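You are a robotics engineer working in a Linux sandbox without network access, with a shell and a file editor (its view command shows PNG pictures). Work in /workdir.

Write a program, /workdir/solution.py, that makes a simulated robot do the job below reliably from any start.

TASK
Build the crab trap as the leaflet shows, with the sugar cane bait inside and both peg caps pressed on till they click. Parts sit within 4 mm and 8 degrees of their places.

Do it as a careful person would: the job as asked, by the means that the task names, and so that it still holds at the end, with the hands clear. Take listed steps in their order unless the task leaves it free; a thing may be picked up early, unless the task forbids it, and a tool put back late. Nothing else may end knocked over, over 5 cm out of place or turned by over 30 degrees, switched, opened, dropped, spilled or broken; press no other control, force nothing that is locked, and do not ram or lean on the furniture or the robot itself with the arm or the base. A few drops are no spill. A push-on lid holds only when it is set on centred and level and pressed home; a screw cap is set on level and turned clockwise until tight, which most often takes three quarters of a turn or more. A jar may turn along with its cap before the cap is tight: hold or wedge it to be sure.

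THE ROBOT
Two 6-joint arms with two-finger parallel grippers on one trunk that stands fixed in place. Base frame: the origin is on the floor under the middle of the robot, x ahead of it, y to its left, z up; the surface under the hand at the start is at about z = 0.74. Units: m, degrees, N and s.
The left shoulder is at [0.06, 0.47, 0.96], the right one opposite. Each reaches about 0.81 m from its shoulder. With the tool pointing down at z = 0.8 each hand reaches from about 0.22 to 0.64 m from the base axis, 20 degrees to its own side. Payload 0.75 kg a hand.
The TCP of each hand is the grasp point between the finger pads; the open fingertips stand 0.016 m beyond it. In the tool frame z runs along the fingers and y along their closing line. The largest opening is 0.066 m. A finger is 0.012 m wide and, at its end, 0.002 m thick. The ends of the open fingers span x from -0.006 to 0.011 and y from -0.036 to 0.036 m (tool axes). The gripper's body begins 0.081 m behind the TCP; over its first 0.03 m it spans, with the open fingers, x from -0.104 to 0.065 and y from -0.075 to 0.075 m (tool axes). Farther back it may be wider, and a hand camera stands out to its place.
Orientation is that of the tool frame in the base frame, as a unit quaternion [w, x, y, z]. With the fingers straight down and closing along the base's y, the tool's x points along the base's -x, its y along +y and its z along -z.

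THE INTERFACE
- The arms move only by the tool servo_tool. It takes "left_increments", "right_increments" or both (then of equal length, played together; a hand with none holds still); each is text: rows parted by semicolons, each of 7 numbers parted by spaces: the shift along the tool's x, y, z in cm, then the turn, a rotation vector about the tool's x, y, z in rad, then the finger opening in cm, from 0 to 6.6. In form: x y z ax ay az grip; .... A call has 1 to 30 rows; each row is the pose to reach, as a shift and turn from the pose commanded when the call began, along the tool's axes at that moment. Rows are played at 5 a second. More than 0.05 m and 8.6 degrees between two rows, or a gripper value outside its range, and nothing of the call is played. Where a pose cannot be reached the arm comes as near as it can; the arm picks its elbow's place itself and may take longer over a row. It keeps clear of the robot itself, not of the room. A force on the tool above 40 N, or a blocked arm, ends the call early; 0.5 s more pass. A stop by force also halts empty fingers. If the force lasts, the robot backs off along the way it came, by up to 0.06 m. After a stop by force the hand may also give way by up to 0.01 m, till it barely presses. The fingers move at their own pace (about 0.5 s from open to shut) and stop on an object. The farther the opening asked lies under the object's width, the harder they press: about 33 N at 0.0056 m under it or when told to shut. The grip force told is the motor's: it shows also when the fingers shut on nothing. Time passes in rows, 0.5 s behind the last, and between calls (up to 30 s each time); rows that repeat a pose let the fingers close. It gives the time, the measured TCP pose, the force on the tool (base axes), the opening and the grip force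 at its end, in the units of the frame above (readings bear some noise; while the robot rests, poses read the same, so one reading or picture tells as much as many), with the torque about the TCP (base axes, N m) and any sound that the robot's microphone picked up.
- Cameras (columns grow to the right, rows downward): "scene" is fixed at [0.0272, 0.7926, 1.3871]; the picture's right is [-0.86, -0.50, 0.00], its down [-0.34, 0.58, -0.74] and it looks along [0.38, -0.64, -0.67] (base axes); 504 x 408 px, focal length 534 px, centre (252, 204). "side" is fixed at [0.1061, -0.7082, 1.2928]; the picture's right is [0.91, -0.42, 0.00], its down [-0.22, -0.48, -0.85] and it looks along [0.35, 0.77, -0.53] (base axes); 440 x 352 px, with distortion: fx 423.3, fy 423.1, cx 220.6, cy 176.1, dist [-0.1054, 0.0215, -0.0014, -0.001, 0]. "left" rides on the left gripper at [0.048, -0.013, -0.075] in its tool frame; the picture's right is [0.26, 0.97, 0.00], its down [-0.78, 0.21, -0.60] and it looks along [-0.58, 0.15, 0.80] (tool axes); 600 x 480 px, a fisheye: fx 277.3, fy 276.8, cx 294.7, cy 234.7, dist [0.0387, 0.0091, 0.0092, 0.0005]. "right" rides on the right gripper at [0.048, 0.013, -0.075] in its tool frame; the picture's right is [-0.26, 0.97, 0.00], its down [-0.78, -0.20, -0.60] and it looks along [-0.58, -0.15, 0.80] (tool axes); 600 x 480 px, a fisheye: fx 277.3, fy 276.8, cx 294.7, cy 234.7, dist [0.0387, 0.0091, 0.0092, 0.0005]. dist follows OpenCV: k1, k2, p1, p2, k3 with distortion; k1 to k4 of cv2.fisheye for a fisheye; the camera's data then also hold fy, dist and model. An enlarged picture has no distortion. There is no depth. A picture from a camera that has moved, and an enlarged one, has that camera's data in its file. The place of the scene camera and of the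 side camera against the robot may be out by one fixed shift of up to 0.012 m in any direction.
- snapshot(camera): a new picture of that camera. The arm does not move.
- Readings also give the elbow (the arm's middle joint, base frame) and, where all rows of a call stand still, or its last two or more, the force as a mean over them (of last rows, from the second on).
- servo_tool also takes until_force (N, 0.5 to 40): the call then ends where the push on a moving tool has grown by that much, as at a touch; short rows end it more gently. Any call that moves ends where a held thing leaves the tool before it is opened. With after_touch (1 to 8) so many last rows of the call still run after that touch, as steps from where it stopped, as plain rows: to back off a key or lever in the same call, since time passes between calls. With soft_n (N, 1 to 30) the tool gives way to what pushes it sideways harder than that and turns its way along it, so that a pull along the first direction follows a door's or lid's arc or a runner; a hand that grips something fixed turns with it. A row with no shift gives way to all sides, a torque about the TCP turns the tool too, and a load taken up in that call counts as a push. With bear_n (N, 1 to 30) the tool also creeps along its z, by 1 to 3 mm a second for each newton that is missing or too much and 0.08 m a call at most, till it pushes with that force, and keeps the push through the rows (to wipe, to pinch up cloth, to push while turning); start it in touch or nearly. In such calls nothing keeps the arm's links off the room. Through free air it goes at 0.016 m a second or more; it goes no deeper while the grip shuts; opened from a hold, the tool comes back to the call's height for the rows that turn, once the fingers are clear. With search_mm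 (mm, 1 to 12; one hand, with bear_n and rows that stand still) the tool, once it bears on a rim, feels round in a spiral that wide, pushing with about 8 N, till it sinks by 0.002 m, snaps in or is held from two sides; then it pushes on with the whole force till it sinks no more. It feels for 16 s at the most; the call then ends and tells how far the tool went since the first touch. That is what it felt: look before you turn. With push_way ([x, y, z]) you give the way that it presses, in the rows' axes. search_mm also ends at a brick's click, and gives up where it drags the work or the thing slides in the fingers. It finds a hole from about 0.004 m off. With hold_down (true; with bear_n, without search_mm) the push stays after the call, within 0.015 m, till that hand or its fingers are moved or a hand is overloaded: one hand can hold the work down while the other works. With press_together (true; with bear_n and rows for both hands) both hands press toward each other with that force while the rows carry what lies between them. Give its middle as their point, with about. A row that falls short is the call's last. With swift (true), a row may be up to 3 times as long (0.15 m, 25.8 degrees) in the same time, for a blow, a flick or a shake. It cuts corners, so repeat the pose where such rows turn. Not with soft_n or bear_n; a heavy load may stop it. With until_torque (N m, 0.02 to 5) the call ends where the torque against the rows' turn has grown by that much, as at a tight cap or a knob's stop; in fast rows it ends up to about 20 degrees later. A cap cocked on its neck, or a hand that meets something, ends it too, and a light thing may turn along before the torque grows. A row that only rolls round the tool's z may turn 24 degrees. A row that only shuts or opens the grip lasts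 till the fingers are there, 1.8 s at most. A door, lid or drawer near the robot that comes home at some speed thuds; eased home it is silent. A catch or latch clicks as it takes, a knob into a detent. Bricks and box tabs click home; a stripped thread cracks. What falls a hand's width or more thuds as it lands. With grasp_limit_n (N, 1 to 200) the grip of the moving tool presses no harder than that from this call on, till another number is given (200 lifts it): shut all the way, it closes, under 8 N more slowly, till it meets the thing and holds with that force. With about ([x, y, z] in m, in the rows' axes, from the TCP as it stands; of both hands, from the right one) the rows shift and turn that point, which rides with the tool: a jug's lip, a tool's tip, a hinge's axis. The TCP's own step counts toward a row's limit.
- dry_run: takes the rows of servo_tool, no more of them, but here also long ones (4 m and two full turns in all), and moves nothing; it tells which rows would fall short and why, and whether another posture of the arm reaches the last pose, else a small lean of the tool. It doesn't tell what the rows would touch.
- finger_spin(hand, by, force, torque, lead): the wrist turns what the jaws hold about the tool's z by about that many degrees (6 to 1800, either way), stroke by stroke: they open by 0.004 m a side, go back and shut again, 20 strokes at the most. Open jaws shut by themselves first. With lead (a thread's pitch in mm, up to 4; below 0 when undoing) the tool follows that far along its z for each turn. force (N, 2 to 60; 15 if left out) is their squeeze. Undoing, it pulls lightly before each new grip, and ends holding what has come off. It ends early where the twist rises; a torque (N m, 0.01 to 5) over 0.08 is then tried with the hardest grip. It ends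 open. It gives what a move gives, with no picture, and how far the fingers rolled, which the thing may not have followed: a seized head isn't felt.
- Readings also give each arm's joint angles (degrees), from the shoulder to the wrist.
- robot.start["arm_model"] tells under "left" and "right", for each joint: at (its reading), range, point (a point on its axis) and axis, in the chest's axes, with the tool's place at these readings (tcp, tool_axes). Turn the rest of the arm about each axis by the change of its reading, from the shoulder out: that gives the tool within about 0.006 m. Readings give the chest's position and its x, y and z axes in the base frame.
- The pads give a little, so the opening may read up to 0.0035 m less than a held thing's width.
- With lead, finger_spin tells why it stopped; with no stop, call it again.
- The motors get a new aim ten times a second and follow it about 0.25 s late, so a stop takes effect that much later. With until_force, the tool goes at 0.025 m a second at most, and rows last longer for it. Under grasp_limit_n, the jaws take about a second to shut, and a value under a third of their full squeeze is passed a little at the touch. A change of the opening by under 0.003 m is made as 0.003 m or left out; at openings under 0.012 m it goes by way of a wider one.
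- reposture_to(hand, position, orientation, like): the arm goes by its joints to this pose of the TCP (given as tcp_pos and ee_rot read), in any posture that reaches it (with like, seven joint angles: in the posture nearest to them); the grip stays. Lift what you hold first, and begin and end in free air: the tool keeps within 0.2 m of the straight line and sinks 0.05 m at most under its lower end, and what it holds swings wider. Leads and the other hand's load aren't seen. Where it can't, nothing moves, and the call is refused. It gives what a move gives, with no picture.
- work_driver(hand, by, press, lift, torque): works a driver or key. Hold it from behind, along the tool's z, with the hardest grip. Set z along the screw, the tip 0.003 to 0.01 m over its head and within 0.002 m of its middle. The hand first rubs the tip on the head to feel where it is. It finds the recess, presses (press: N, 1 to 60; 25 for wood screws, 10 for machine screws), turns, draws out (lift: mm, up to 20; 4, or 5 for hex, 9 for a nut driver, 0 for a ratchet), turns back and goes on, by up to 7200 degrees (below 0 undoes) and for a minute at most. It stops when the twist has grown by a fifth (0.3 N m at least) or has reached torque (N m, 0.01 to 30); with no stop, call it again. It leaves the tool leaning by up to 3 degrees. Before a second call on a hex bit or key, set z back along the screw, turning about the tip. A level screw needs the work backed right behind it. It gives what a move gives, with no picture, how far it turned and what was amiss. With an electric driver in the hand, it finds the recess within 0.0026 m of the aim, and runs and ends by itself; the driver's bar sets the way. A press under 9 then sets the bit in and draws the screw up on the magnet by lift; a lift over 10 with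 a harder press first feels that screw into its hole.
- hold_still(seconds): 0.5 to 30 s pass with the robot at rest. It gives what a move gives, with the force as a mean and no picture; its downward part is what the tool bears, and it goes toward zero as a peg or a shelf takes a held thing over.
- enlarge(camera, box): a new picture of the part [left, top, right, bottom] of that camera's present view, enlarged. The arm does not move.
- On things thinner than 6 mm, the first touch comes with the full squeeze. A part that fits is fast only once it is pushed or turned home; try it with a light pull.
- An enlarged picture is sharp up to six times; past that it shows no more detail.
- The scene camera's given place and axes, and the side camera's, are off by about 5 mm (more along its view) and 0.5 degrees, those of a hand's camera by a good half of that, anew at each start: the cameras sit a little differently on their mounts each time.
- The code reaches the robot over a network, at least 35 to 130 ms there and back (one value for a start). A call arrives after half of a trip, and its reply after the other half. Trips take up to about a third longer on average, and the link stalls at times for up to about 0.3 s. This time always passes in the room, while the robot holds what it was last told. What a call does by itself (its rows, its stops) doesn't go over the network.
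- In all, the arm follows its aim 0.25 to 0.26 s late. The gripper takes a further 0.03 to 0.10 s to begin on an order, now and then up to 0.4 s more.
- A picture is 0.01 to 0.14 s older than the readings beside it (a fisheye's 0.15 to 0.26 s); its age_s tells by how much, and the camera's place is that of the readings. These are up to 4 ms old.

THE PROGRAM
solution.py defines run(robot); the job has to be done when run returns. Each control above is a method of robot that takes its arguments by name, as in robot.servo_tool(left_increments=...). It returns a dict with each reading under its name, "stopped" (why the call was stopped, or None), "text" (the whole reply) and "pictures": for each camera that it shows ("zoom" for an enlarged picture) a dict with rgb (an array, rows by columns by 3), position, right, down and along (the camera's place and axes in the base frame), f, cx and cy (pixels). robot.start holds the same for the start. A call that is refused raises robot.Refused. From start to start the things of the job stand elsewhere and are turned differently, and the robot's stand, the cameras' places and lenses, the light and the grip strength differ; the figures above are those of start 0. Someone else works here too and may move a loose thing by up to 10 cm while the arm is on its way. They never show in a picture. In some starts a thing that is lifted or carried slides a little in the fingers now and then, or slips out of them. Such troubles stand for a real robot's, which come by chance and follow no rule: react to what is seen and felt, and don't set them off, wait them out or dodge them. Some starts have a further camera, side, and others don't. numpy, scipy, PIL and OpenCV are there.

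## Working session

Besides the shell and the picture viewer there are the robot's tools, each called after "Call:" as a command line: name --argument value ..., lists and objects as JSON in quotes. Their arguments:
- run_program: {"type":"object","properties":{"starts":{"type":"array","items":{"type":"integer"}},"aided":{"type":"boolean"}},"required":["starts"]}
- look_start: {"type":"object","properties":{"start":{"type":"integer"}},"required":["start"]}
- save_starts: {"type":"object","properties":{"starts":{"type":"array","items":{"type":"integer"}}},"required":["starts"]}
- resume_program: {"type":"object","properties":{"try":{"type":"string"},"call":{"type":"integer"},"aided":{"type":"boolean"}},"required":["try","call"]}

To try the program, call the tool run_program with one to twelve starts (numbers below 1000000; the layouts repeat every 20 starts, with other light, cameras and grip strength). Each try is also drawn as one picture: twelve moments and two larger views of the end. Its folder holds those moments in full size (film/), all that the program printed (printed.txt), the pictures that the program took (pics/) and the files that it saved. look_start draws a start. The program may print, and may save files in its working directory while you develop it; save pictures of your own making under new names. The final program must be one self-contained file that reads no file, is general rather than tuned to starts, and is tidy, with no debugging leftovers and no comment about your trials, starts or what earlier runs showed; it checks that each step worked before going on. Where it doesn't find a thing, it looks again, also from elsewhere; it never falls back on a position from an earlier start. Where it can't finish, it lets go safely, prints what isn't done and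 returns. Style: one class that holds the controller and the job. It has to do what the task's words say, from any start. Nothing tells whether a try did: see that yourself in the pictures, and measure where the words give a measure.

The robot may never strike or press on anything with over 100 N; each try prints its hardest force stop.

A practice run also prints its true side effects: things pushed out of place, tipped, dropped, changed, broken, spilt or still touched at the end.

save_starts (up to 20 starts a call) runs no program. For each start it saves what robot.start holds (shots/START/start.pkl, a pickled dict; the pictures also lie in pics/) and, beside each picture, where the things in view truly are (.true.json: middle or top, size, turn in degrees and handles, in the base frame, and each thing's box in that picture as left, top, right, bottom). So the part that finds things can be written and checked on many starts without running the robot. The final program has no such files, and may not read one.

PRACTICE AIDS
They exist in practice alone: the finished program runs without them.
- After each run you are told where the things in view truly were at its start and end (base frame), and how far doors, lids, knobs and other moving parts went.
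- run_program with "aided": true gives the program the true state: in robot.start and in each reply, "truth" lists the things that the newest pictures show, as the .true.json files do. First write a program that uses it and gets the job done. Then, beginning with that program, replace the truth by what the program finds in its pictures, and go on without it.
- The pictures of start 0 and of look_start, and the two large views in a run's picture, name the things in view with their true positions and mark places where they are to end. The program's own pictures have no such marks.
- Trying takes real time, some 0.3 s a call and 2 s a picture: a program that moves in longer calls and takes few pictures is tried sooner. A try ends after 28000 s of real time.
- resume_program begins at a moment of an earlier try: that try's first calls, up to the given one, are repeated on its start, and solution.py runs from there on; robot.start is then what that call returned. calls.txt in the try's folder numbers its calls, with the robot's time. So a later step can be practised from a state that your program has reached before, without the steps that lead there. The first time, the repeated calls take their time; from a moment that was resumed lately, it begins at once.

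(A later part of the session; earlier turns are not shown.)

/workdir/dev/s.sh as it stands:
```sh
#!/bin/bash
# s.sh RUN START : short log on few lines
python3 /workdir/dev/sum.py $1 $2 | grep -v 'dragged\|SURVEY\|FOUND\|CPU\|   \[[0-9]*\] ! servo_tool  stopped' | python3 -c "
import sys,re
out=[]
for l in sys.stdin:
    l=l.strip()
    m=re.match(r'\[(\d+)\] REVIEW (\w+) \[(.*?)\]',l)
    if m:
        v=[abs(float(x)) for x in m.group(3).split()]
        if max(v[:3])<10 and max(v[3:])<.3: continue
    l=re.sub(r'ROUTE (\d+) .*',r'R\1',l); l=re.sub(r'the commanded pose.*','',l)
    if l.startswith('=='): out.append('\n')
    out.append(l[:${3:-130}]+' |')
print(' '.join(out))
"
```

Call:
run_program --starts '[255,275,295,259,242,248,246,258,250,244,247,243]' --aided true

```text
start 255: the program ran to its end; ended at 807 s after 617 calls; force stops 0; side effects: none; picture: runs/048_start255/film.png
truly, at the start (base frame, m): trap frame middle [0.511, 0.092, 0.806], turned 163.0 degrees; sugar cane bait middle [0.521, 0.247, 0.76], turned 48.0 degrees; side board middle [0.488, -0.135, 0.785], turned -90.0 degrees; side board middle [0.55, -0.135, 0.785], turned -90.0 degrees; wire grille middle [0.612, -0.077, 0.785], turned 0.0 degrees; trap roof middle [0.587, 0.409, 0.753], turned -89.0 degrees; drop door middle [0.612, -0.193, 0.818], turned 0.0 degrees; lever rest middle [0.38, 0.543, 0.771], turned -70.0 degrees; trap lever middle [0.486, 0.419, 0.764], turned -90.0 degrees; trigger stick middle [0.43, 0.377, 0.807], turned -90.0 degrees; peg cap middle [0.625, 0.555, 0.75], turned 21.0 degrees; peg cap middle [0.377, 0.49, 0.75], turned -29.0 degrees
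truly, at the end (base frame, m): trap frame middle [0.374, -0.101, 0.806], turned -89.0 degrees; sugar cane bait middle [0.373, -0.039, 0.776], turned 123.0 degrees; side board middle [0.327, -0.101, 0.793], turned -89.0 degrees; side board middle [0.421, -0.1, 0.793], turned -89.0 degrees; wire grille middle [0.373, 0.01, 0.793], turned -89.0 degrees; trap roof middle [0.373, -0.087, 0.844], turned -89.0 degrees; drop door middle [0.375, -0.213, 0.826], turned -89.0 degrees; lever rest middle [0.374, -0.101, 0.868], turned -89.0 degrees; trap lever middle [0.375, -0.131, 0.888], turned -89.0 degrees; trigger stick middle [0.374, -0.041, 0.856], turned 177.0 degrees; peg cap middle [0.326, 0.01, 0.851], turned -11.0 degrees; peg cap middle [0.42, 0.011, 0.851], turned -115.0 degrees; brass thumb nut middle [0.447, 0.65, 0.757], turned -90.0 degrees; brass thumb nut middle [0.5, 0.65, 0.757], turned -90.0 degrees; mainsail middle [0.667, -0.527, 0.851], turned 90.0 degrees

start 275: the program ran to its end; ended at 740 s after 583 calls; force stops 0; side effects: none; picture: runs/048_start275/film.png
truly, at the start (base frame, m): trap frame middle [0.511, 0.091, 0.806], turned 163.0 degrees; sugar cane bait middle [0.521, 0.246, 0.76], turned 48.0 degrees; side board middle [0.488, -0.135, 0.785], turned -90.0 degrees; side board middle [0.55, -0.135, 0.785], turned -90.0 degrees; wire grille middle [0.612, -0.077, 0.785], turned 0.0 degrees; trap roof middle [0.587, 0.409, 0.753], turned -89.0 degrees; drop door middle [0.612, -0.193, 0.818], turned 0.0 degrees; lever rest middle [0.38, 0.543, 0.771], turned -70.0 degrees; trap lever middle [0.486, 0.419, 0.764], turned -90.0 degrees; trigger stick middle [0.43, 0.377, 0.807], turned -90.0 degrees;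 peg cap middle [0.625, 0.555, 0.75], turned 21.0 degrees; peg cap middle [0.377, 0.49, 0.75], turned -29.0 degrees; hummingbird feeder leaflet middle [0.771, -0.067, 0.873], turned 90.0 degrees; mainsail middle [0.666, -0.527, 0.851], turned 90.0 degrees
truly, at the end (base frame, m): trap frame middle [0.398, -0.085, 0.806], turned -88.0 degrees; sugar cane bait middle [0.396, -0.022, 0.776], turned 124.0 degrees; side board middle [0.351, -0.087, 0.793], turned -88.0 degrees; side board middle [0.446, -0.083, 0.793], turned -88.0 degrees; wire grille middle [0.395, 0.027, 0.793], turned -88.0 degrees; trap roof middle [0.397, -0.071, 0.844], turned -88.0 degrees; drop door middle [0.403, -0.198, 0.826], turned -88.0 degrees; lever rest middle [0.397, -0.085, 0.868], turned -88.0 degrees; trap lever middle [0.399, -0.116, 0.888], turned -87.0 degrees; trigger stick middle [0.397, -0.025, 0.856], turned -174.0 degrees; peg cap middle [0.347, 0.025, 0.851], turned -52.0 degrees; peg cap middle [0.441, 0.028, 0.851], turned -111.0 degrees; brass thumb nut middle [0.447, 0.65, 0.757], turned -90.0 degrees; mainsail middle [0.666, -0.527, 0.851], turned 90.0 degrees; brass thumb nut middle [0.5, 0.65, 0.757], turned -90.0 degrees

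start 295: the program ran to its end; ended at 829 s after 614 calls; force stops 0; side effects: none; picture: runs/048_start295/film.png
truly, at the start (base frame, m): trap frame middle [0.511, 0.092, 0.806], turned 163.0 degrees; sugar cane bait middle [0.521, 0.247, 0.76], turned 48.0 degrees; side board middle [0.488, -0.135, 0.785], turned -90.0 degrees; side board middle [0.55, -0.135, 0.785], turned -90.0 degrees; wire grille middle [0.612, -0.077, 0.785], turned 0.0 degrees; trap roof middle [0.587, 0.409, 0.753], turned -89.0 degrees; drop door middle [0.612, -0.193, 0.818], turned 0.0 degrees; lever rest middle [0.38, 0.543, 0.771], turned -70.0 degrees; trap lever middle [0.486, 0.419, 0.764], turned -90.0 degrees; trigger stick middle [0.43, 0.377, 0.807], turned -90.0 degrees; peg cap middle [0.625, 0.555, 0.75], turned 21.0 degrees; peg cap middle [0.377, 0.49, 0.75], turned -29.0 degrees
truly, at the end (base frame, m): trap frame middle [0.378, -0.088, 0.806], turned -93.0 degrees; sugar cane bait middle [0.382, -0.026, 0.776], turned -140.0 degrees; side board middle [0.331, -0.086, 0.793], turned -93.0 degrees; side board middle [0.425, -0.09, 0.793], turned -93.0 degrees; wire grille middle [0.383, 0.023, 0.793], turned -93.0 degrees; trap roof middle [0.379, -0.075, 0.844], turned -93.0 degrees; drop door middle [0.374, -0.201, 0.826], turned -93.0 degrees; lever rest middle [0.379, -0.088, 0.868], turned -93.0 degrees; trap lever middle [0.377, -0.119, 0.888], turned -93.0 degrees; trigger stick middle [0.382, -0.028, 0.855], turned -179.0 degrees; peg cap middle [0.336, 0.026, 0.851], turned -56.0 degrees; peg cap middle [0.43, 0.021, 0.851], turned -114.0 degrees; brass thumb nut middle [0.447, 0.65, 0.757], turned -90.0 degrees; mainsail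 middle [0.667, -0.527, 0.851], turned 90.0 degrees; brass thumb nut middle [0.5, 0.65, 0.757], turned -90.0 degrees

start 259: the program ran to its end; ended at 695 s after 526 calls; force stops 0; side effects: none; picture: runs/048_start259/film.png
truly, at the start (base frame, m): trap frame middle [0.418, 0.103, 0.806], turned 85.0 degrees; sugar cane bait middle [0.244, 0.126, 0.76], turned -4.0 degrees; side board middle [0.338, -0.185, 0.785], turned -90.0 degrees; side board middle [0.4, -0.185, 0.785], turned -90.0 degrees; wire grille middle [0.462, -0.127, 0.785], turned 0.0 degrees; trap roof middle [0.44, 0.365, 0.753], turned -91.0 degrees; drop door middle [0.462, -0.243, 0.818], turned 0.0 degrees; lever rest middle [0.306, 0.116, 0.771], turned -104.0 degrees; trap lever middle [0.336, 0.369, 0.764], turned -95.0 degrees; trigger stick middle [0.28, 0.327, 0.807], turned -90.0 degrees; peg cap middle [0.214, 0.23, 0.75], turned -21.0 degrees; peg cap middle [0.313, 0.533, 0.75], turned 65.0 degrees; hummingbird feeder leaflet middle [0.621, -0.117, 0.873], turned 90.0 degrees; mainsail middle [0.517, -0.577, 0.851], turned 90.0 degrees
truly, at the end (base frame, m): trap frame middle [0.326, 0.01, 0.806], turned 2.0 degrees; sugar cane bait middle [0.264, 0.007, 0.776], turned -134.0 degrees; side board middle [0.328, -0.037, 0.793], turned 2.0 degrees; side board middle [0.324, 0.057, 0.793], turned 2.0 degrees; wire grille middle [0.214, 0.006, 0.793], turned 3.0 degrees; trap roof middle [0.312, 0.01, 0.844], turned 2.0 degrees; drop door middle [0.437, 0.015, 0.826], turned 2.0 degrees; lever rest middle [0.326, 0.011, 0.868], turned 2.0 degrees; trap lever middle [0.356, 0.011, 0.888], turned 2.0 degrees; trigger stick middle [0.263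, 0.008, 0.855], turned -82.0 degrees; peg cap middle [0.212, 0.053, 0.851], turned 75.0 degrees; peg cap middle [0.216, -0.041, 0.851], turned -61.0 degrees; mainsail middle [0.517, -0.577, 0.851], turned 90.0 degrees; brass thumb nut middle [0.297, 0.6, 0.757], turned -90.0 degrees; brass thumb nut middle [0.35, 0.6, 0.757], turned -90.0 degrees; brass thumb nut middle [0.403, 0.6, 0.757], turned -90.0 degrees

start 242: the program ran to its end; ended at 739 s after 568 calls; force stops 0; side effects: none; picture: runs/048_start242/film.png
truly, at the start (base frame, m): trap frame middle [0.561, 0.034, 0.806], turned -94.0 degrees; sugar cane bait middle [0.427, 0.066, 0.76], turned 60.0 degrees; side board middle [0.488, -0.235, 0.785], turned -90.0 degrees; side board middle [0.55, -0.235, 0.785], turned -90.0 degrees; wire grille middle [0.612, -0.177, 0.785], turned 0.0 degrees; trap roof middle [0.592, 0.345, 0.753], turned -90.0 degrees; drop door middle [0.612, -0.293, 0.818], turned 0.0 degrees; lever rest middle [0.436, 0.416, 0.779], turned 83.0 degrees; trap lever middle [0.491, 0.287, 0.764], turned -94.0 degrees; trigger stick middle [0.43, 0.277, 0.807], turned -90.0 degrees; peg cap middle [0.375, 0.315, 0.75], turned -13.0 degrees; peg cap middle [0.393, 0.132, 0.75], turned 166.0 degrees; mainsail middle [0.666, -0.627, 0.851], turned 90.0 degrees
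truly, at the end (base frame, m): trap frame middle [0.454, -0.015, 0.806], turned -8.0 degrees; sugar cane bait middle [0.392, -0.008, 0.776], turned -143.0 degrees; side board middle [0.448, -0.061, 0.793], turned -8.0 degrees; side board middle [0.46, 0.032, 0.793], turned 172.0 degrees; wire grille middle [0.343, 0.0, 0.793], turned -8.0 degrees; trap roof middle [0.44, -0.013, 0.844], turned -8.0 degrees; drop door middle [0.565, -0.029, 0.826], turned -8.0 degrees; lever rest middle [0.453, -0.014, 0.868], turned 173.0 degrees; trap lever middle [0.483, -0.017, 0.888], turned -8.0 degrees; trigger stick middle [0.393, -0.007, 0.856], turned -166.0 degrees; peg cap middle [0.336, -0.047, 0.851], turned -47.0 degrees; peg cap middle [0.349, 0.047, 0.851], turned 167.0 degrees; brass thumb nut middle [0.447, 0.55, 0.757], turned -90.0 degrees; brass thumb nut middle [0.5, 0.55, 0.757], turned -90.0 degrees; cover batten middle [0.522, 0.622, 0.763], turned 0.0 degrees; brass thumb nut middle [0.553, 0.55, 0.757], turned -90.0 degrees

start 248: the program ran to its end; ended at 948 s after 668 calls; force stops 0; side effects: none; picture: runs/048_start248/film.png
truly, at the start (base frame, m): trap frame middle [0.51, 0.146, 0.806], turned -84.0 degrees; sugar cane bait middle [0.377, 0.147, 0.76], turned -23.0 degrees; side board middle [0.438, -0.135, 0.785], turned -90.0 degrees; side board middle [0.5, -0.135, 0.785], turned -90.0 degrees; wire grille middle [0.562, -0.077, 0.785], turned 0.0 degrees; trap roof middle [0.54, 0.423, 0.753], turned -90.0 degrees; drop door middle [0.562, -0.193, 0.818], turned 0.0 degrees; lever rest middle [0.317, 0.285, 0.771], turned -149.0 degrees; trap lever middle [0.436, 0.419, 0.764], turned -90.0 degrees;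 trigger stick middle [0.38, 0.377, 0.807], turned -90.0 degrees; peg cap middle [0.328, 0.392, 0.75], turned -52.0 degrees; peg cap middle [0.434, 0.56, 0.75], turned 8.0 degrees; hummingbird feeder leaflet middle [0.721, -0.067, 0.873], turned 90.0 degrees
truly, at the end (base frame, m): trap frame middle [0.332, -0.097, 0.806], turned -92.0 degrees; sugar cane bait middle [0.336, -0.035, 0.776], turned -80.0 degrees; side board middle [0.286, -0.094, 0.793], turned -92.0 degrees; side board middle [0.38, -0.098, 0.793], turned 88.0 degrees; wire grille middle [0.337, 0.015, 0.793], turned -92.0 degrees; trap roof middle [0.332, -0.084, 0.844], turned -93.0 degrees; drop door middle [0.328, -0.209, 0.826], turned -92.0 degrees; lever rest middle [0.332, -0.097, 0.868], turned 88.0 degrees; trap lever middle [0.331, -0.128, 0.888], turned -92.0 degrees; trigger stick middle [0.335, -0.035, 0.855], turned -177.0 degrees; peg cap middle [0.384, 0.013, 0.851], turned 48.0 degrees; peg cap middle [0.29, 0.017, 0.851], turned 4.0 degrees; brass thumb nut middle [0.397, 0.65, 0.757], turned -90.0 degrees; mainsail middle [0.616, -0.527, 0.851], turned 90.0 degrees; brass thumb nut middle [0.45, 0.65, 0.757], turned -90.0 degrees; brass thumb nut middle [0.503, 0.65, 0.757], turned -90.0 degrees

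start 246: the program ran to its end; ended at 848 s after 636 calls; force stops 0; side effects: none; picture: runs/048_start246/film.png
truly, at the start (base frame, m): trap frame middle [0.509, 0.132, 0.806], turned -95.0 degrees; sugar cane bait middle [0.359, 0.235, 0.76], turned -106.0 degrees; side board middle [0.438, -0.135, 0.785], turned -90.0 degrees; side board middle [0.5, -0.135, 0.785], turned -90.0 degrees; wire grille middle [0.562, -0.077, 0.785], turned 0.0 degrees; trap roof middle [0.532, 0.491, 0.753], turned 96.0 degrees; drop door middle [0.562, -0.193, 0.818], turned 0.0 degrees; lever rest middle [0.327, 0.472, 0.771], turned -169.0 degrees; trap lever middle [0.436, 0.419, 0.764], turned -90.0 degrees; trigger stick middle [0.38, 0.377, 0.807], turned -90.0 degrees; peg cap middle [0.319, 0.284, 0.75], turned -57.0 degrees; peg cap middle [0.356, 0.582, 0.75], turned 40.0 degrees; crab trap leaflet middle [0.719, 0.357, 0.873], turned -90.0 degrees
truly, at the end (base frame, m): trap frame middle [0.338, -0.09, 0.806], turned -86.0 degrees; sugar cane bait middle [0.332, -0.028, 0.776], turned -143.0 degrees; side board middle [0.29, -0.093, 0.793], turned -86.0 degrees; side board middle [0.385, -0.086, 0.793], turned 94.0 degrees; wire grille middle [0.329, 0.022, 0.793], turned -86.0 degrees; trap roof middle [0.336, -0.076, 0.844], turned -85.0 degrees; drop door middle [0.346, -0.202, 0.826], turned -86.0 degrees; lever rest middle [0.337, -0.09, 0.868], turned 95.0 degrees; trap lever middle [0.34, -0.122, 0.888], turned -85.0 degrees; trigger stick middle [0.332, -0.029, 0.855], turned -178.0 degrees; peg cap middle [0.376, 0.025, 0.851], turned -78.0 degrees; peg cap middle [0.282, 0.018, 0.851], turned -50.0 degrees; mainsail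 middle [0.616, -0.527, 0.851], turned 90.0 degrees; brass thumb nut middle [0.397, 0.65, 0.757], turned -90.0 degrees; brass thumb nut middle [0.45, 0.65, 0.757], turned -90.0 degrees; brass thumb nut middle [0.503, 0.65, 0.757], turned -90.0 degrees

start 258: the program ran to its end; ended at 693 s after 526 calls; force stops 0; side effects: none; picture: runs/048_start258/film.png
truly, at the start (base frame, m): trap frame middle [0.533, 0.093, 0.806], turned -97.0 degrees; sugar cane bait middle [0.401, 0.045, 0.76], turned 41.0 degrees; side board middle [0.438, -0.185, 0.785], turned -90.0 degrees; side board middle [0.5, -0.185, 0.785], turned -90.0 degrees; wire grille middle [0.562, -0.127, 0.785], turned 0.0 degrees; trap roof middle [0.54, 0.373, 0.753], turned -90.0 degrees; drop door middle [0.562, -0.243, 0.818], turned 0.0 degrees; lever rest middle [0.369, 0.42, 0.779], turned 168.0 degrees; trap lever middle [0.436, 0.369, 0.764], turned -90.0 degrees; trigger stick middle [0.38, 0.327, 0.807], turned -90.0 degrees; peg cap middle [0.421, 0.149, 0.75], turned 31.0 degrees; peg cap middle [0.324, 0.499, 0.75], turned -148.0 degrees
truly, at the end (base frame, m): trap frame middle [0.334, -0.071, 0.806], turned -86.0 degrees; sugar cane bait middle [0.331, -0.01, 0.776], turned -42.0 degrees; side board middle [0.288, -0.074, 0.793], turned -86.0 degrees; side board middle [0.381, -0.068, 0.793], turned 94.0 degrees; wire grille middle [0.327, 0.041, 0.793], turned -86.0 degrees; trap roof middle [0.333, -0.057, 0.844], turned -87.0 degrees; drop door middle [0.342, -0.183, 0.826], turned -86.0 degrees; lever rest middle [0.334, -0.071, 0.868], turned 94.0 degrees; trap lever middle [0.337, -0.102, 0.888], turned -86.0 degrees; trigger stick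 middle [0.331, -0.01, 0.855], turned 177.0 degrees; peg cap middle [0.374, 0.044, 0.851], turned 28.0 degrees; peg cap middle [0.28, 0.037, 0.851], turned 132.0 degrees; brass thumb nut middle [0.397, 0.6, 0.757], turned -90.0 degrees; brass thumb nut middle [0.45, 0.6, 0.757], turned -90.0 degrees; mainsail middle [0.617, -0.577, 0.851], turned 90.0 degrees; brass thumb nut middle [0.503, 0.6, 0.757], turned -90.0 degrees

start 250: the program ran to its end; ended at 677 s after 532 calls; force stops 0; side effects: none; picture: runs/048_start250/film.png
truly, at the start (base frame, m): trap frame middle [0.365, -0.082, 0.806], turned -6.0 degrees; sugar cane bait middle [0.459, 0.046, 0.76], turned 165.0 degrees; side board middle [0.338, -0.335, 0.785], turned -90.0 degrees; side board middle [0.4, -0.335, 0.785], turned -90.0 degrees; wire grille middle [0.462, -0.277, 0.785], turned 0.0 degrees; trap roof middle [0.441, 0.196, 0.753], turned -90.0 degrees; drop door middle [0.462, -0.393, 0.818], turned 0.0 degrees; lever rest middle [0.25, 0.085, 0.771], turned 4.0 degrees; trap lever middle [0.337, 0.221, 0.764], turned -90.0 degrees; trigger stick middle [0.28, 0.177, 0.807], turned -90.0 degrees; peg cap middle [0.345, 0.023, 0.75], turned -111.0 degrees; peg cap middle [0.213, 0.298, 0.75], turned -28.0 degrees; crab trap leaflet middle [0.619, 0.157, 0.873], turned -90.0 degrees; mainsail middle [0.516, -0.727, 0.851], turned 90.0 degrees; hummingbird feeder leaflet middle [0.621, -0.267, 0.873], turned 90.0 degrees; foresail middle [0.644, -0.705, 0.837], turned 90.0 degrees
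truly, at the end (base frame, m): trap frame middle [0.328, -0.076, 0.806], turned -37.0 degrees; sugar cane bait middle [0.278, -0.039, 0.776], turned 102.0 degrees; side board middle [0.356, -0.038, 0.793], turned -37.0 degrees; side board middle [0.3, -0.114, 0.793], turned 143.0 degrees; wire grille middle [0.238, -0.01, 0.793], turned -37.0 degrees; trap roof middle [0.317, -0.068, 0.844], turned -37.0 degrees; drop door middle [0.418, -0.143, 0.826], turned -37.0 degrees; lever rest middle [0.327, -0.076, 0.868], turned -37.0 degrees; trap lever middle [0.352, -0.094, 0.888], turned -37.0 degrees; trigger stick middle [0.277, -0.039, 0.856], turned -57.0 degrees; peg cap middle [0.21, -0.047, 0.851], turned -147.0 degrees; peg cap middle [0.266, 0.029, 0.851], turned 36.0 degrees; brass thumb nut middle [0.297, 0.45, 0.757], turned -90.0 degrees; brass thumb nut middle [0.35, 0.45, 0.757], turned -90.0 degrees; cover batten middle [0.372, 0.522, 0.763], turned 0.0 degrees; brass thumb nut middle [0.403, 0.45, 0.757], turned -90.0 degrees

start 244: the program ran to its end; ended at 711 s after 543 calls; force stops 0; side effects: none; picture: runs/048_start244/film.png
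truly, at the start (base frame, m): trap frame middle [0.432, 0.103, 0.806], turned -83.0 degrees; sugar cane bait middle [0.318, 0.135, 0.76], turned 58.0 degrees; side board middle [0.338, -0.185, 0.785], turned -90.0 degrees; side board middle [0.4, -0.185, 0.785], turned -90.0 degrees; wire grille middle [0.462, -0.127, 0.785], turned 0.0 degrees; trap roof middle [0.44, 0.373, 0.753], turned -90.0 degrees; drop door middle [0.462, -0.243, 0.818], turned 0.0 degrees; lever rest middle [0.211, 0.404, 0.771], turned -47.0 degrees; trap lever middle [0.336, 0.369, 0.764], turned -90.0 degrees; trigger stick middle [0.28, 0.327, 0.807], turned -90.0 degrees; peg cap middle [0.243, 0.282, 0.75], turned 7.0 degrees; peg cap middle [0.228, 0.188, 0.75], turned 57.0 degrees; hummingbird feeder leaflet middle [0.621, -0.117, 0.873], turned 90.0 degrees
truly, at the end (base frame, m): trap frame middle [0.316, 0.035, 0.806], turned -2.0 degrees; sugar cane bait middle [0.254, 0.036, 0.776], turned 154.0 degrees; side board middle [0.314, -0.012, 0.793], turned -2.0 degrees; side board middle [0.316, 0.081, 0.793], turned -2.0 degrees; wire grille middle [0.204, 0.038, 0.793], turned -2.0 degrees; trap roof middle [0.303, 0.035, 0.844], turned -2.0 degrees; drop door middle [0.428, 0.03, 0.826], turned -2.0 degrees; lever rest middle [0.316, 0.034, 0.868], turned -1.0 degrees; trap lever middle [0.347, 0.034, 0.888], turned -2.0 degrees; trigger stick middle [0.252, 0.037, 0.855], turned -86.0 degrees; peg cap middle [0.202, -0.009, 0.851], turned -176.0 degrees; peg cap middle [0.205, 0.085, 0.851], turned 180.0 degrees; mainsail middle [0.517, -0.577, 0.851], turned 90.0 degrees; brass thumb nut middle [0.297, 0.6, 0.757], turned -90.0 degrees; brass thumb nut middle [0.35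, 0.6, 0.757], turned -90.0 degrees; brass thumb nut middle [0.403, 0.6, 0.757], turned -90.0 degrees

start 247: the program ran to its end; ended at 728 s after 574 calls; force stops 0; side effects: none; picture: runs/048_start247/film.png
truly, at the start (base frame, m): trap frame middle [0.423, -0.009, 0.806], turned -80.0 degrees; sugar cane bait middle [0.3, 0.006, 0.76], turned -57.0 degrees; side board middle [0.388, -0.285, 0.785], turned -90.0 degrees; side board middle [0.45, -0.285, 0.785], turned -90.0 degrees; wire grille middle [0.512, -0.227, 0.785], turned 0.0 degrees; trap roof middle [0.493, 0.315, 0.753], turned -91.0 degrees; drop door middle [0.512, -0.343, 0.818], turned 0.0 degrees; lever rest middle [0.271, 0.123, 0.771], turned -154.0 degrees; trap lever middle [0.386, 0.269, 0.764], turned -90.0 degrees; trigger stick middle [0.33, 0.227, 0.807], turned -90.0 degrees; peg cap middle [0.27, 0.229, 0.75], turned 74.0 degrees; peg cap middle [0.278, 0.271, 0.75], turned 163.0 degrees; crab trap leaflet middle [0.669, 0.207, 0.873], turned -90.0 degrees; hummingbird feeder leaflet middle [0.671, -0.217, 0.873], turned 90.0 degrees
truly, at the end (base frame, m): trap frame middle [0.34, -0.019, 0.806], turned -63.0 degrees; sugar cane bait middle [0.312, 0.036, 0.776], turned -41.0 degrees; side board middle [0.298, -0.04, 0.793], turned -63.0 degrees; side board middle [0.381, 0.003, 0.793], turned 117.0 degrees; wire grille middle [0.289, 0.082, 0.793], turned 117.0 degrees; trap roof middle [0.333, -0.007, 0.844], turned -63.0 degrees; drop door middle [0.39, -0.119, 0.826], turned -63.0 degrees; lever rest middle [0.339, -0.019, 0.868], turned 117.0 degrees; trap lever middle [0.354, -0.048, 0.888], turned -63.0 degrees; trigger stick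 middle [0.313, 0.036, 0.855], turned -139.0 degrees; peg cap middle [0.331, 0.102, 0.851], turned 155.0 degrees; peg cap middle [0.247, 0.059, 0.851], turned 96.0 degrees; brass thumb nut middle [0.347, 0.5, 0.757], turned -90.0 degrees; brass thumb nut middle [0.4, 0.5, 0.757], turned -90.0 degrees; cover batten middle [0.422, 0.572, 0.763], turned 0.0 degrees; brass thumb nut middle [0.453, 0.5, 0.757], turned -90.0 degrees

start 243: the program ran to its end; ended at 782 s after 564 calls; force stops 0; side effects: none; picture: runs/048_start243/film.png
truly, at the start (base frame, m): trap frame middle [0.377, 0.099, 0.806], turned -81.0 degrees; sugar cane bait middle [0.275, 0.531, 0.76], turned 87.0 degrees; side board middle [0.338, -0.185, 0.785], turned -90.0 degrees; side board middle [0.4, -0.185, 0.785], turned -90.0 degrees; wire grille middle [0.462, -0.127, 0.785], turned 0.0 degrees; trap roof middle [0.44, 0.373, 0.753], turned -90.0 degrees; drop door middle [0.462, -0.243, 0.818], turned 0.0 degrees; lever rest middle [0.309, 0.278, 0.779], turned 69.0 degrees; trap lever middle [0.22, 0.514, 0.746], turned 87.0 degrees; trigger stick middle [0.28, 0.327, 0.807], turned -90.0 degrees; peg cap middle [0.422, 0.54, 0.75], turned -176.0 degrees; peg cap middle [0.233, 0.173, 0.75], turned 64.0 degrees; hummingbird feeder leaflet middle [0.621, -0.117, 0.873], turned 90.0 degrees; crab trap leaflet middle [0.619, 0.307, 0.873], turned -90.0 degrees; mainsail middle [0.517, -0.577, 0.851], turned 90.0 degrees
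truly, at the end (base frame, m): trap frame middle [0.324, 0.027, 0.806], turned -5.0 degrees; sugar cane bait middle [0.262, 0.033, 0.776], turned -9.0 degrees; side board middle [0.32, -0.019, 0.793], turned -5.0 degrees; side board middle [0.327, 0.074, 0.793], turned -5.0 degrees; wire grille middle [0.213, 0.037, 0.793], turned -5.0 degrees; trap roof middle [0.311, 0.029, 0.844], turned -4.0 degrees; drop door middle [0.435, 0.017, 0.826], turned -5.0 degrees; lever rest middle [0.324, 0.028, 0.868], turned 175.0 degrees; trap lever middle [0.354, 0.025, 0.888], turned -5.0 degrees; trigger stick middle [0.261, 0.032, 0.855], turned -89.0 degrees; peg cap middle [0.216, 0.083, 0.851], turned 35.0 degrees; peg cap middle [0.208, -0.011, 0.851], turned 172.0 degrees; mainsail middle [0.517, -0.577, 0.851], turned 90.0 degrees; brass thumb nut middle [0.297, 0.6, 0.757], turned -90.0 degrees; brass thumb nut middle [0.35, 0.6, 0.757], turned -90.0 degrees; brass thumb nut middle [0.403, 0.6, 0.757], turned -90.0 degrees
```

```bash
cd /workdir; python3 dev/errs.py 048; for s in 255 275 295 259 242 248 246 258 250 244 247 243; do bash dev/s.sh 048 $s 110 | tr '|' '\n' | grep -i 'trouble\|==\|stop\|lost' | cut -c1-150; done; python3 dev/t_lean.py | grep '^048'
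```

```text
048_start242 lever[-2.1  2.1 -0.5]/0
048_start243 
048_start244 
048_start246 
048_start247 
048_start248 
048_start250 
048_start255 stick[2.  1.  1.5]/1
048_start258 
048_start259 
048_start275 stick[2.  1.1 1.5]/1
048_start295 door[0.7 1.9 1. ]/0
bait 12 mean [-0.1 -0.1  0.5  0. ] sd [0.4 1.1 0.  0. ] max 1.9
board1 12 mean [-0.1  0.4  0.5  0. ] sd [0.6 0.6 0.  0. ] max 1.9
board0 12 mean [-0.6 -0.1  0.5  0. ] sd [0.5 0.5 0.  0. ] max 2.1
grille 12 mean [ 0.5 -0.   0.5  0. ] sd [0.6 0.9 0.  0. ] max 1.8
roof 12 mean [-0.3 -0.2 -0.2  0. ] sd [0.5 0.5 0.  0. ] max 1.3
door 12 mean [-0.3  0.3  1.   0. ] sd [0.5 1.  0.  0. ] max 2.3
rest 12 mean [-0.2 -0.1 -0.7  0. ] sd [0.4 0.8 0.  0. ] max 1.6
lever 12 mean [-0.3  0.3 -0.5  0. ] sd [0.9 0.7 0.  0. ] max 2.9
stick 12 mean [0.3 0.2 0.8 0.5] sd [1.3 0.9 0.5 0.9] max 2.7
cap1 12 mean [ 0.5 -0.1  0.2  0. ] sd [0.3 0.8 0.  0. ] max 1.4
cap0 12 mean [ 0.3 -0.3  0.2  0. ] sd [0.5 0.7 0.  0. ] max 1.4
 == 048_start255 
 == 048_start275 
 == 048_start295 
 [19] TROUBLE the bait is not where it was 
 [97] TROUBLE the left arm does not reach there 
 [348] TROUBLE the cap stands otherwise than it seemed 
 == 048_start259 
 == 048_start242 
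 == 048_start248 
 [202] TROUBLE the grille is not where it was 
 [213] TROUBLE the grille is not where it was 
 [224] TROUBLE the grille is not where it was 
 [235] TROUBLE the grille is not where it was 
 [248] TROUBLE the grille is not where it was 
 [259] TROUBLE the grille is not where it was 
 [270] TROUBLE the grille stands otherwise than it seemed 
 [368] TROUBLE the cap stands otherwise than it seemed 
 == 048_start246 
 == 048_start258 
 == 048_start250 
 [52] TROUBLE the cap stands otherwise than it seemed 
 == 048_start244 
 == 048_start247 
 == 048_start243 
048_start242 221 grille 8 w 7.6 -> 7.2 dz 2  
048_start243 441 lever 8 w 11.3 -> 11.3 dz 3  
048_start244 402 rest 8 w 28.1 -> 28.1 dz 5  
048_start246 251 grille 8 w 7.9 -> 7.6 dz 3  
048_start246 468 rest 8 w 27.7 -> 27.7 dz 3  
048_start247 387 rest 8 w 27.7 -> 27.7 dz 3  
048_start248 278 grille 8 w 7.5 -> 7.3 dz 3  
048_start250 372 rest 8 w 27.9 -> 27.9 dz 4  
048_start255 253 grille 8 w 10.9 -> 9.9 dz 2  
048_start255 407 door 8 w 8.2 -> 7.5 dz 1  
048_start275 212 grille 8 w 10.4 -> 10.1 dz 7  
048_start275 379 door 8 w 9.0 -> 7.9 dz 5  
048_start295 252 grille 8 w 11.0 -> 10.0 dz 1  
048_start295 425 door 8 w 8.3 -> 8.0 dz 3  
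```

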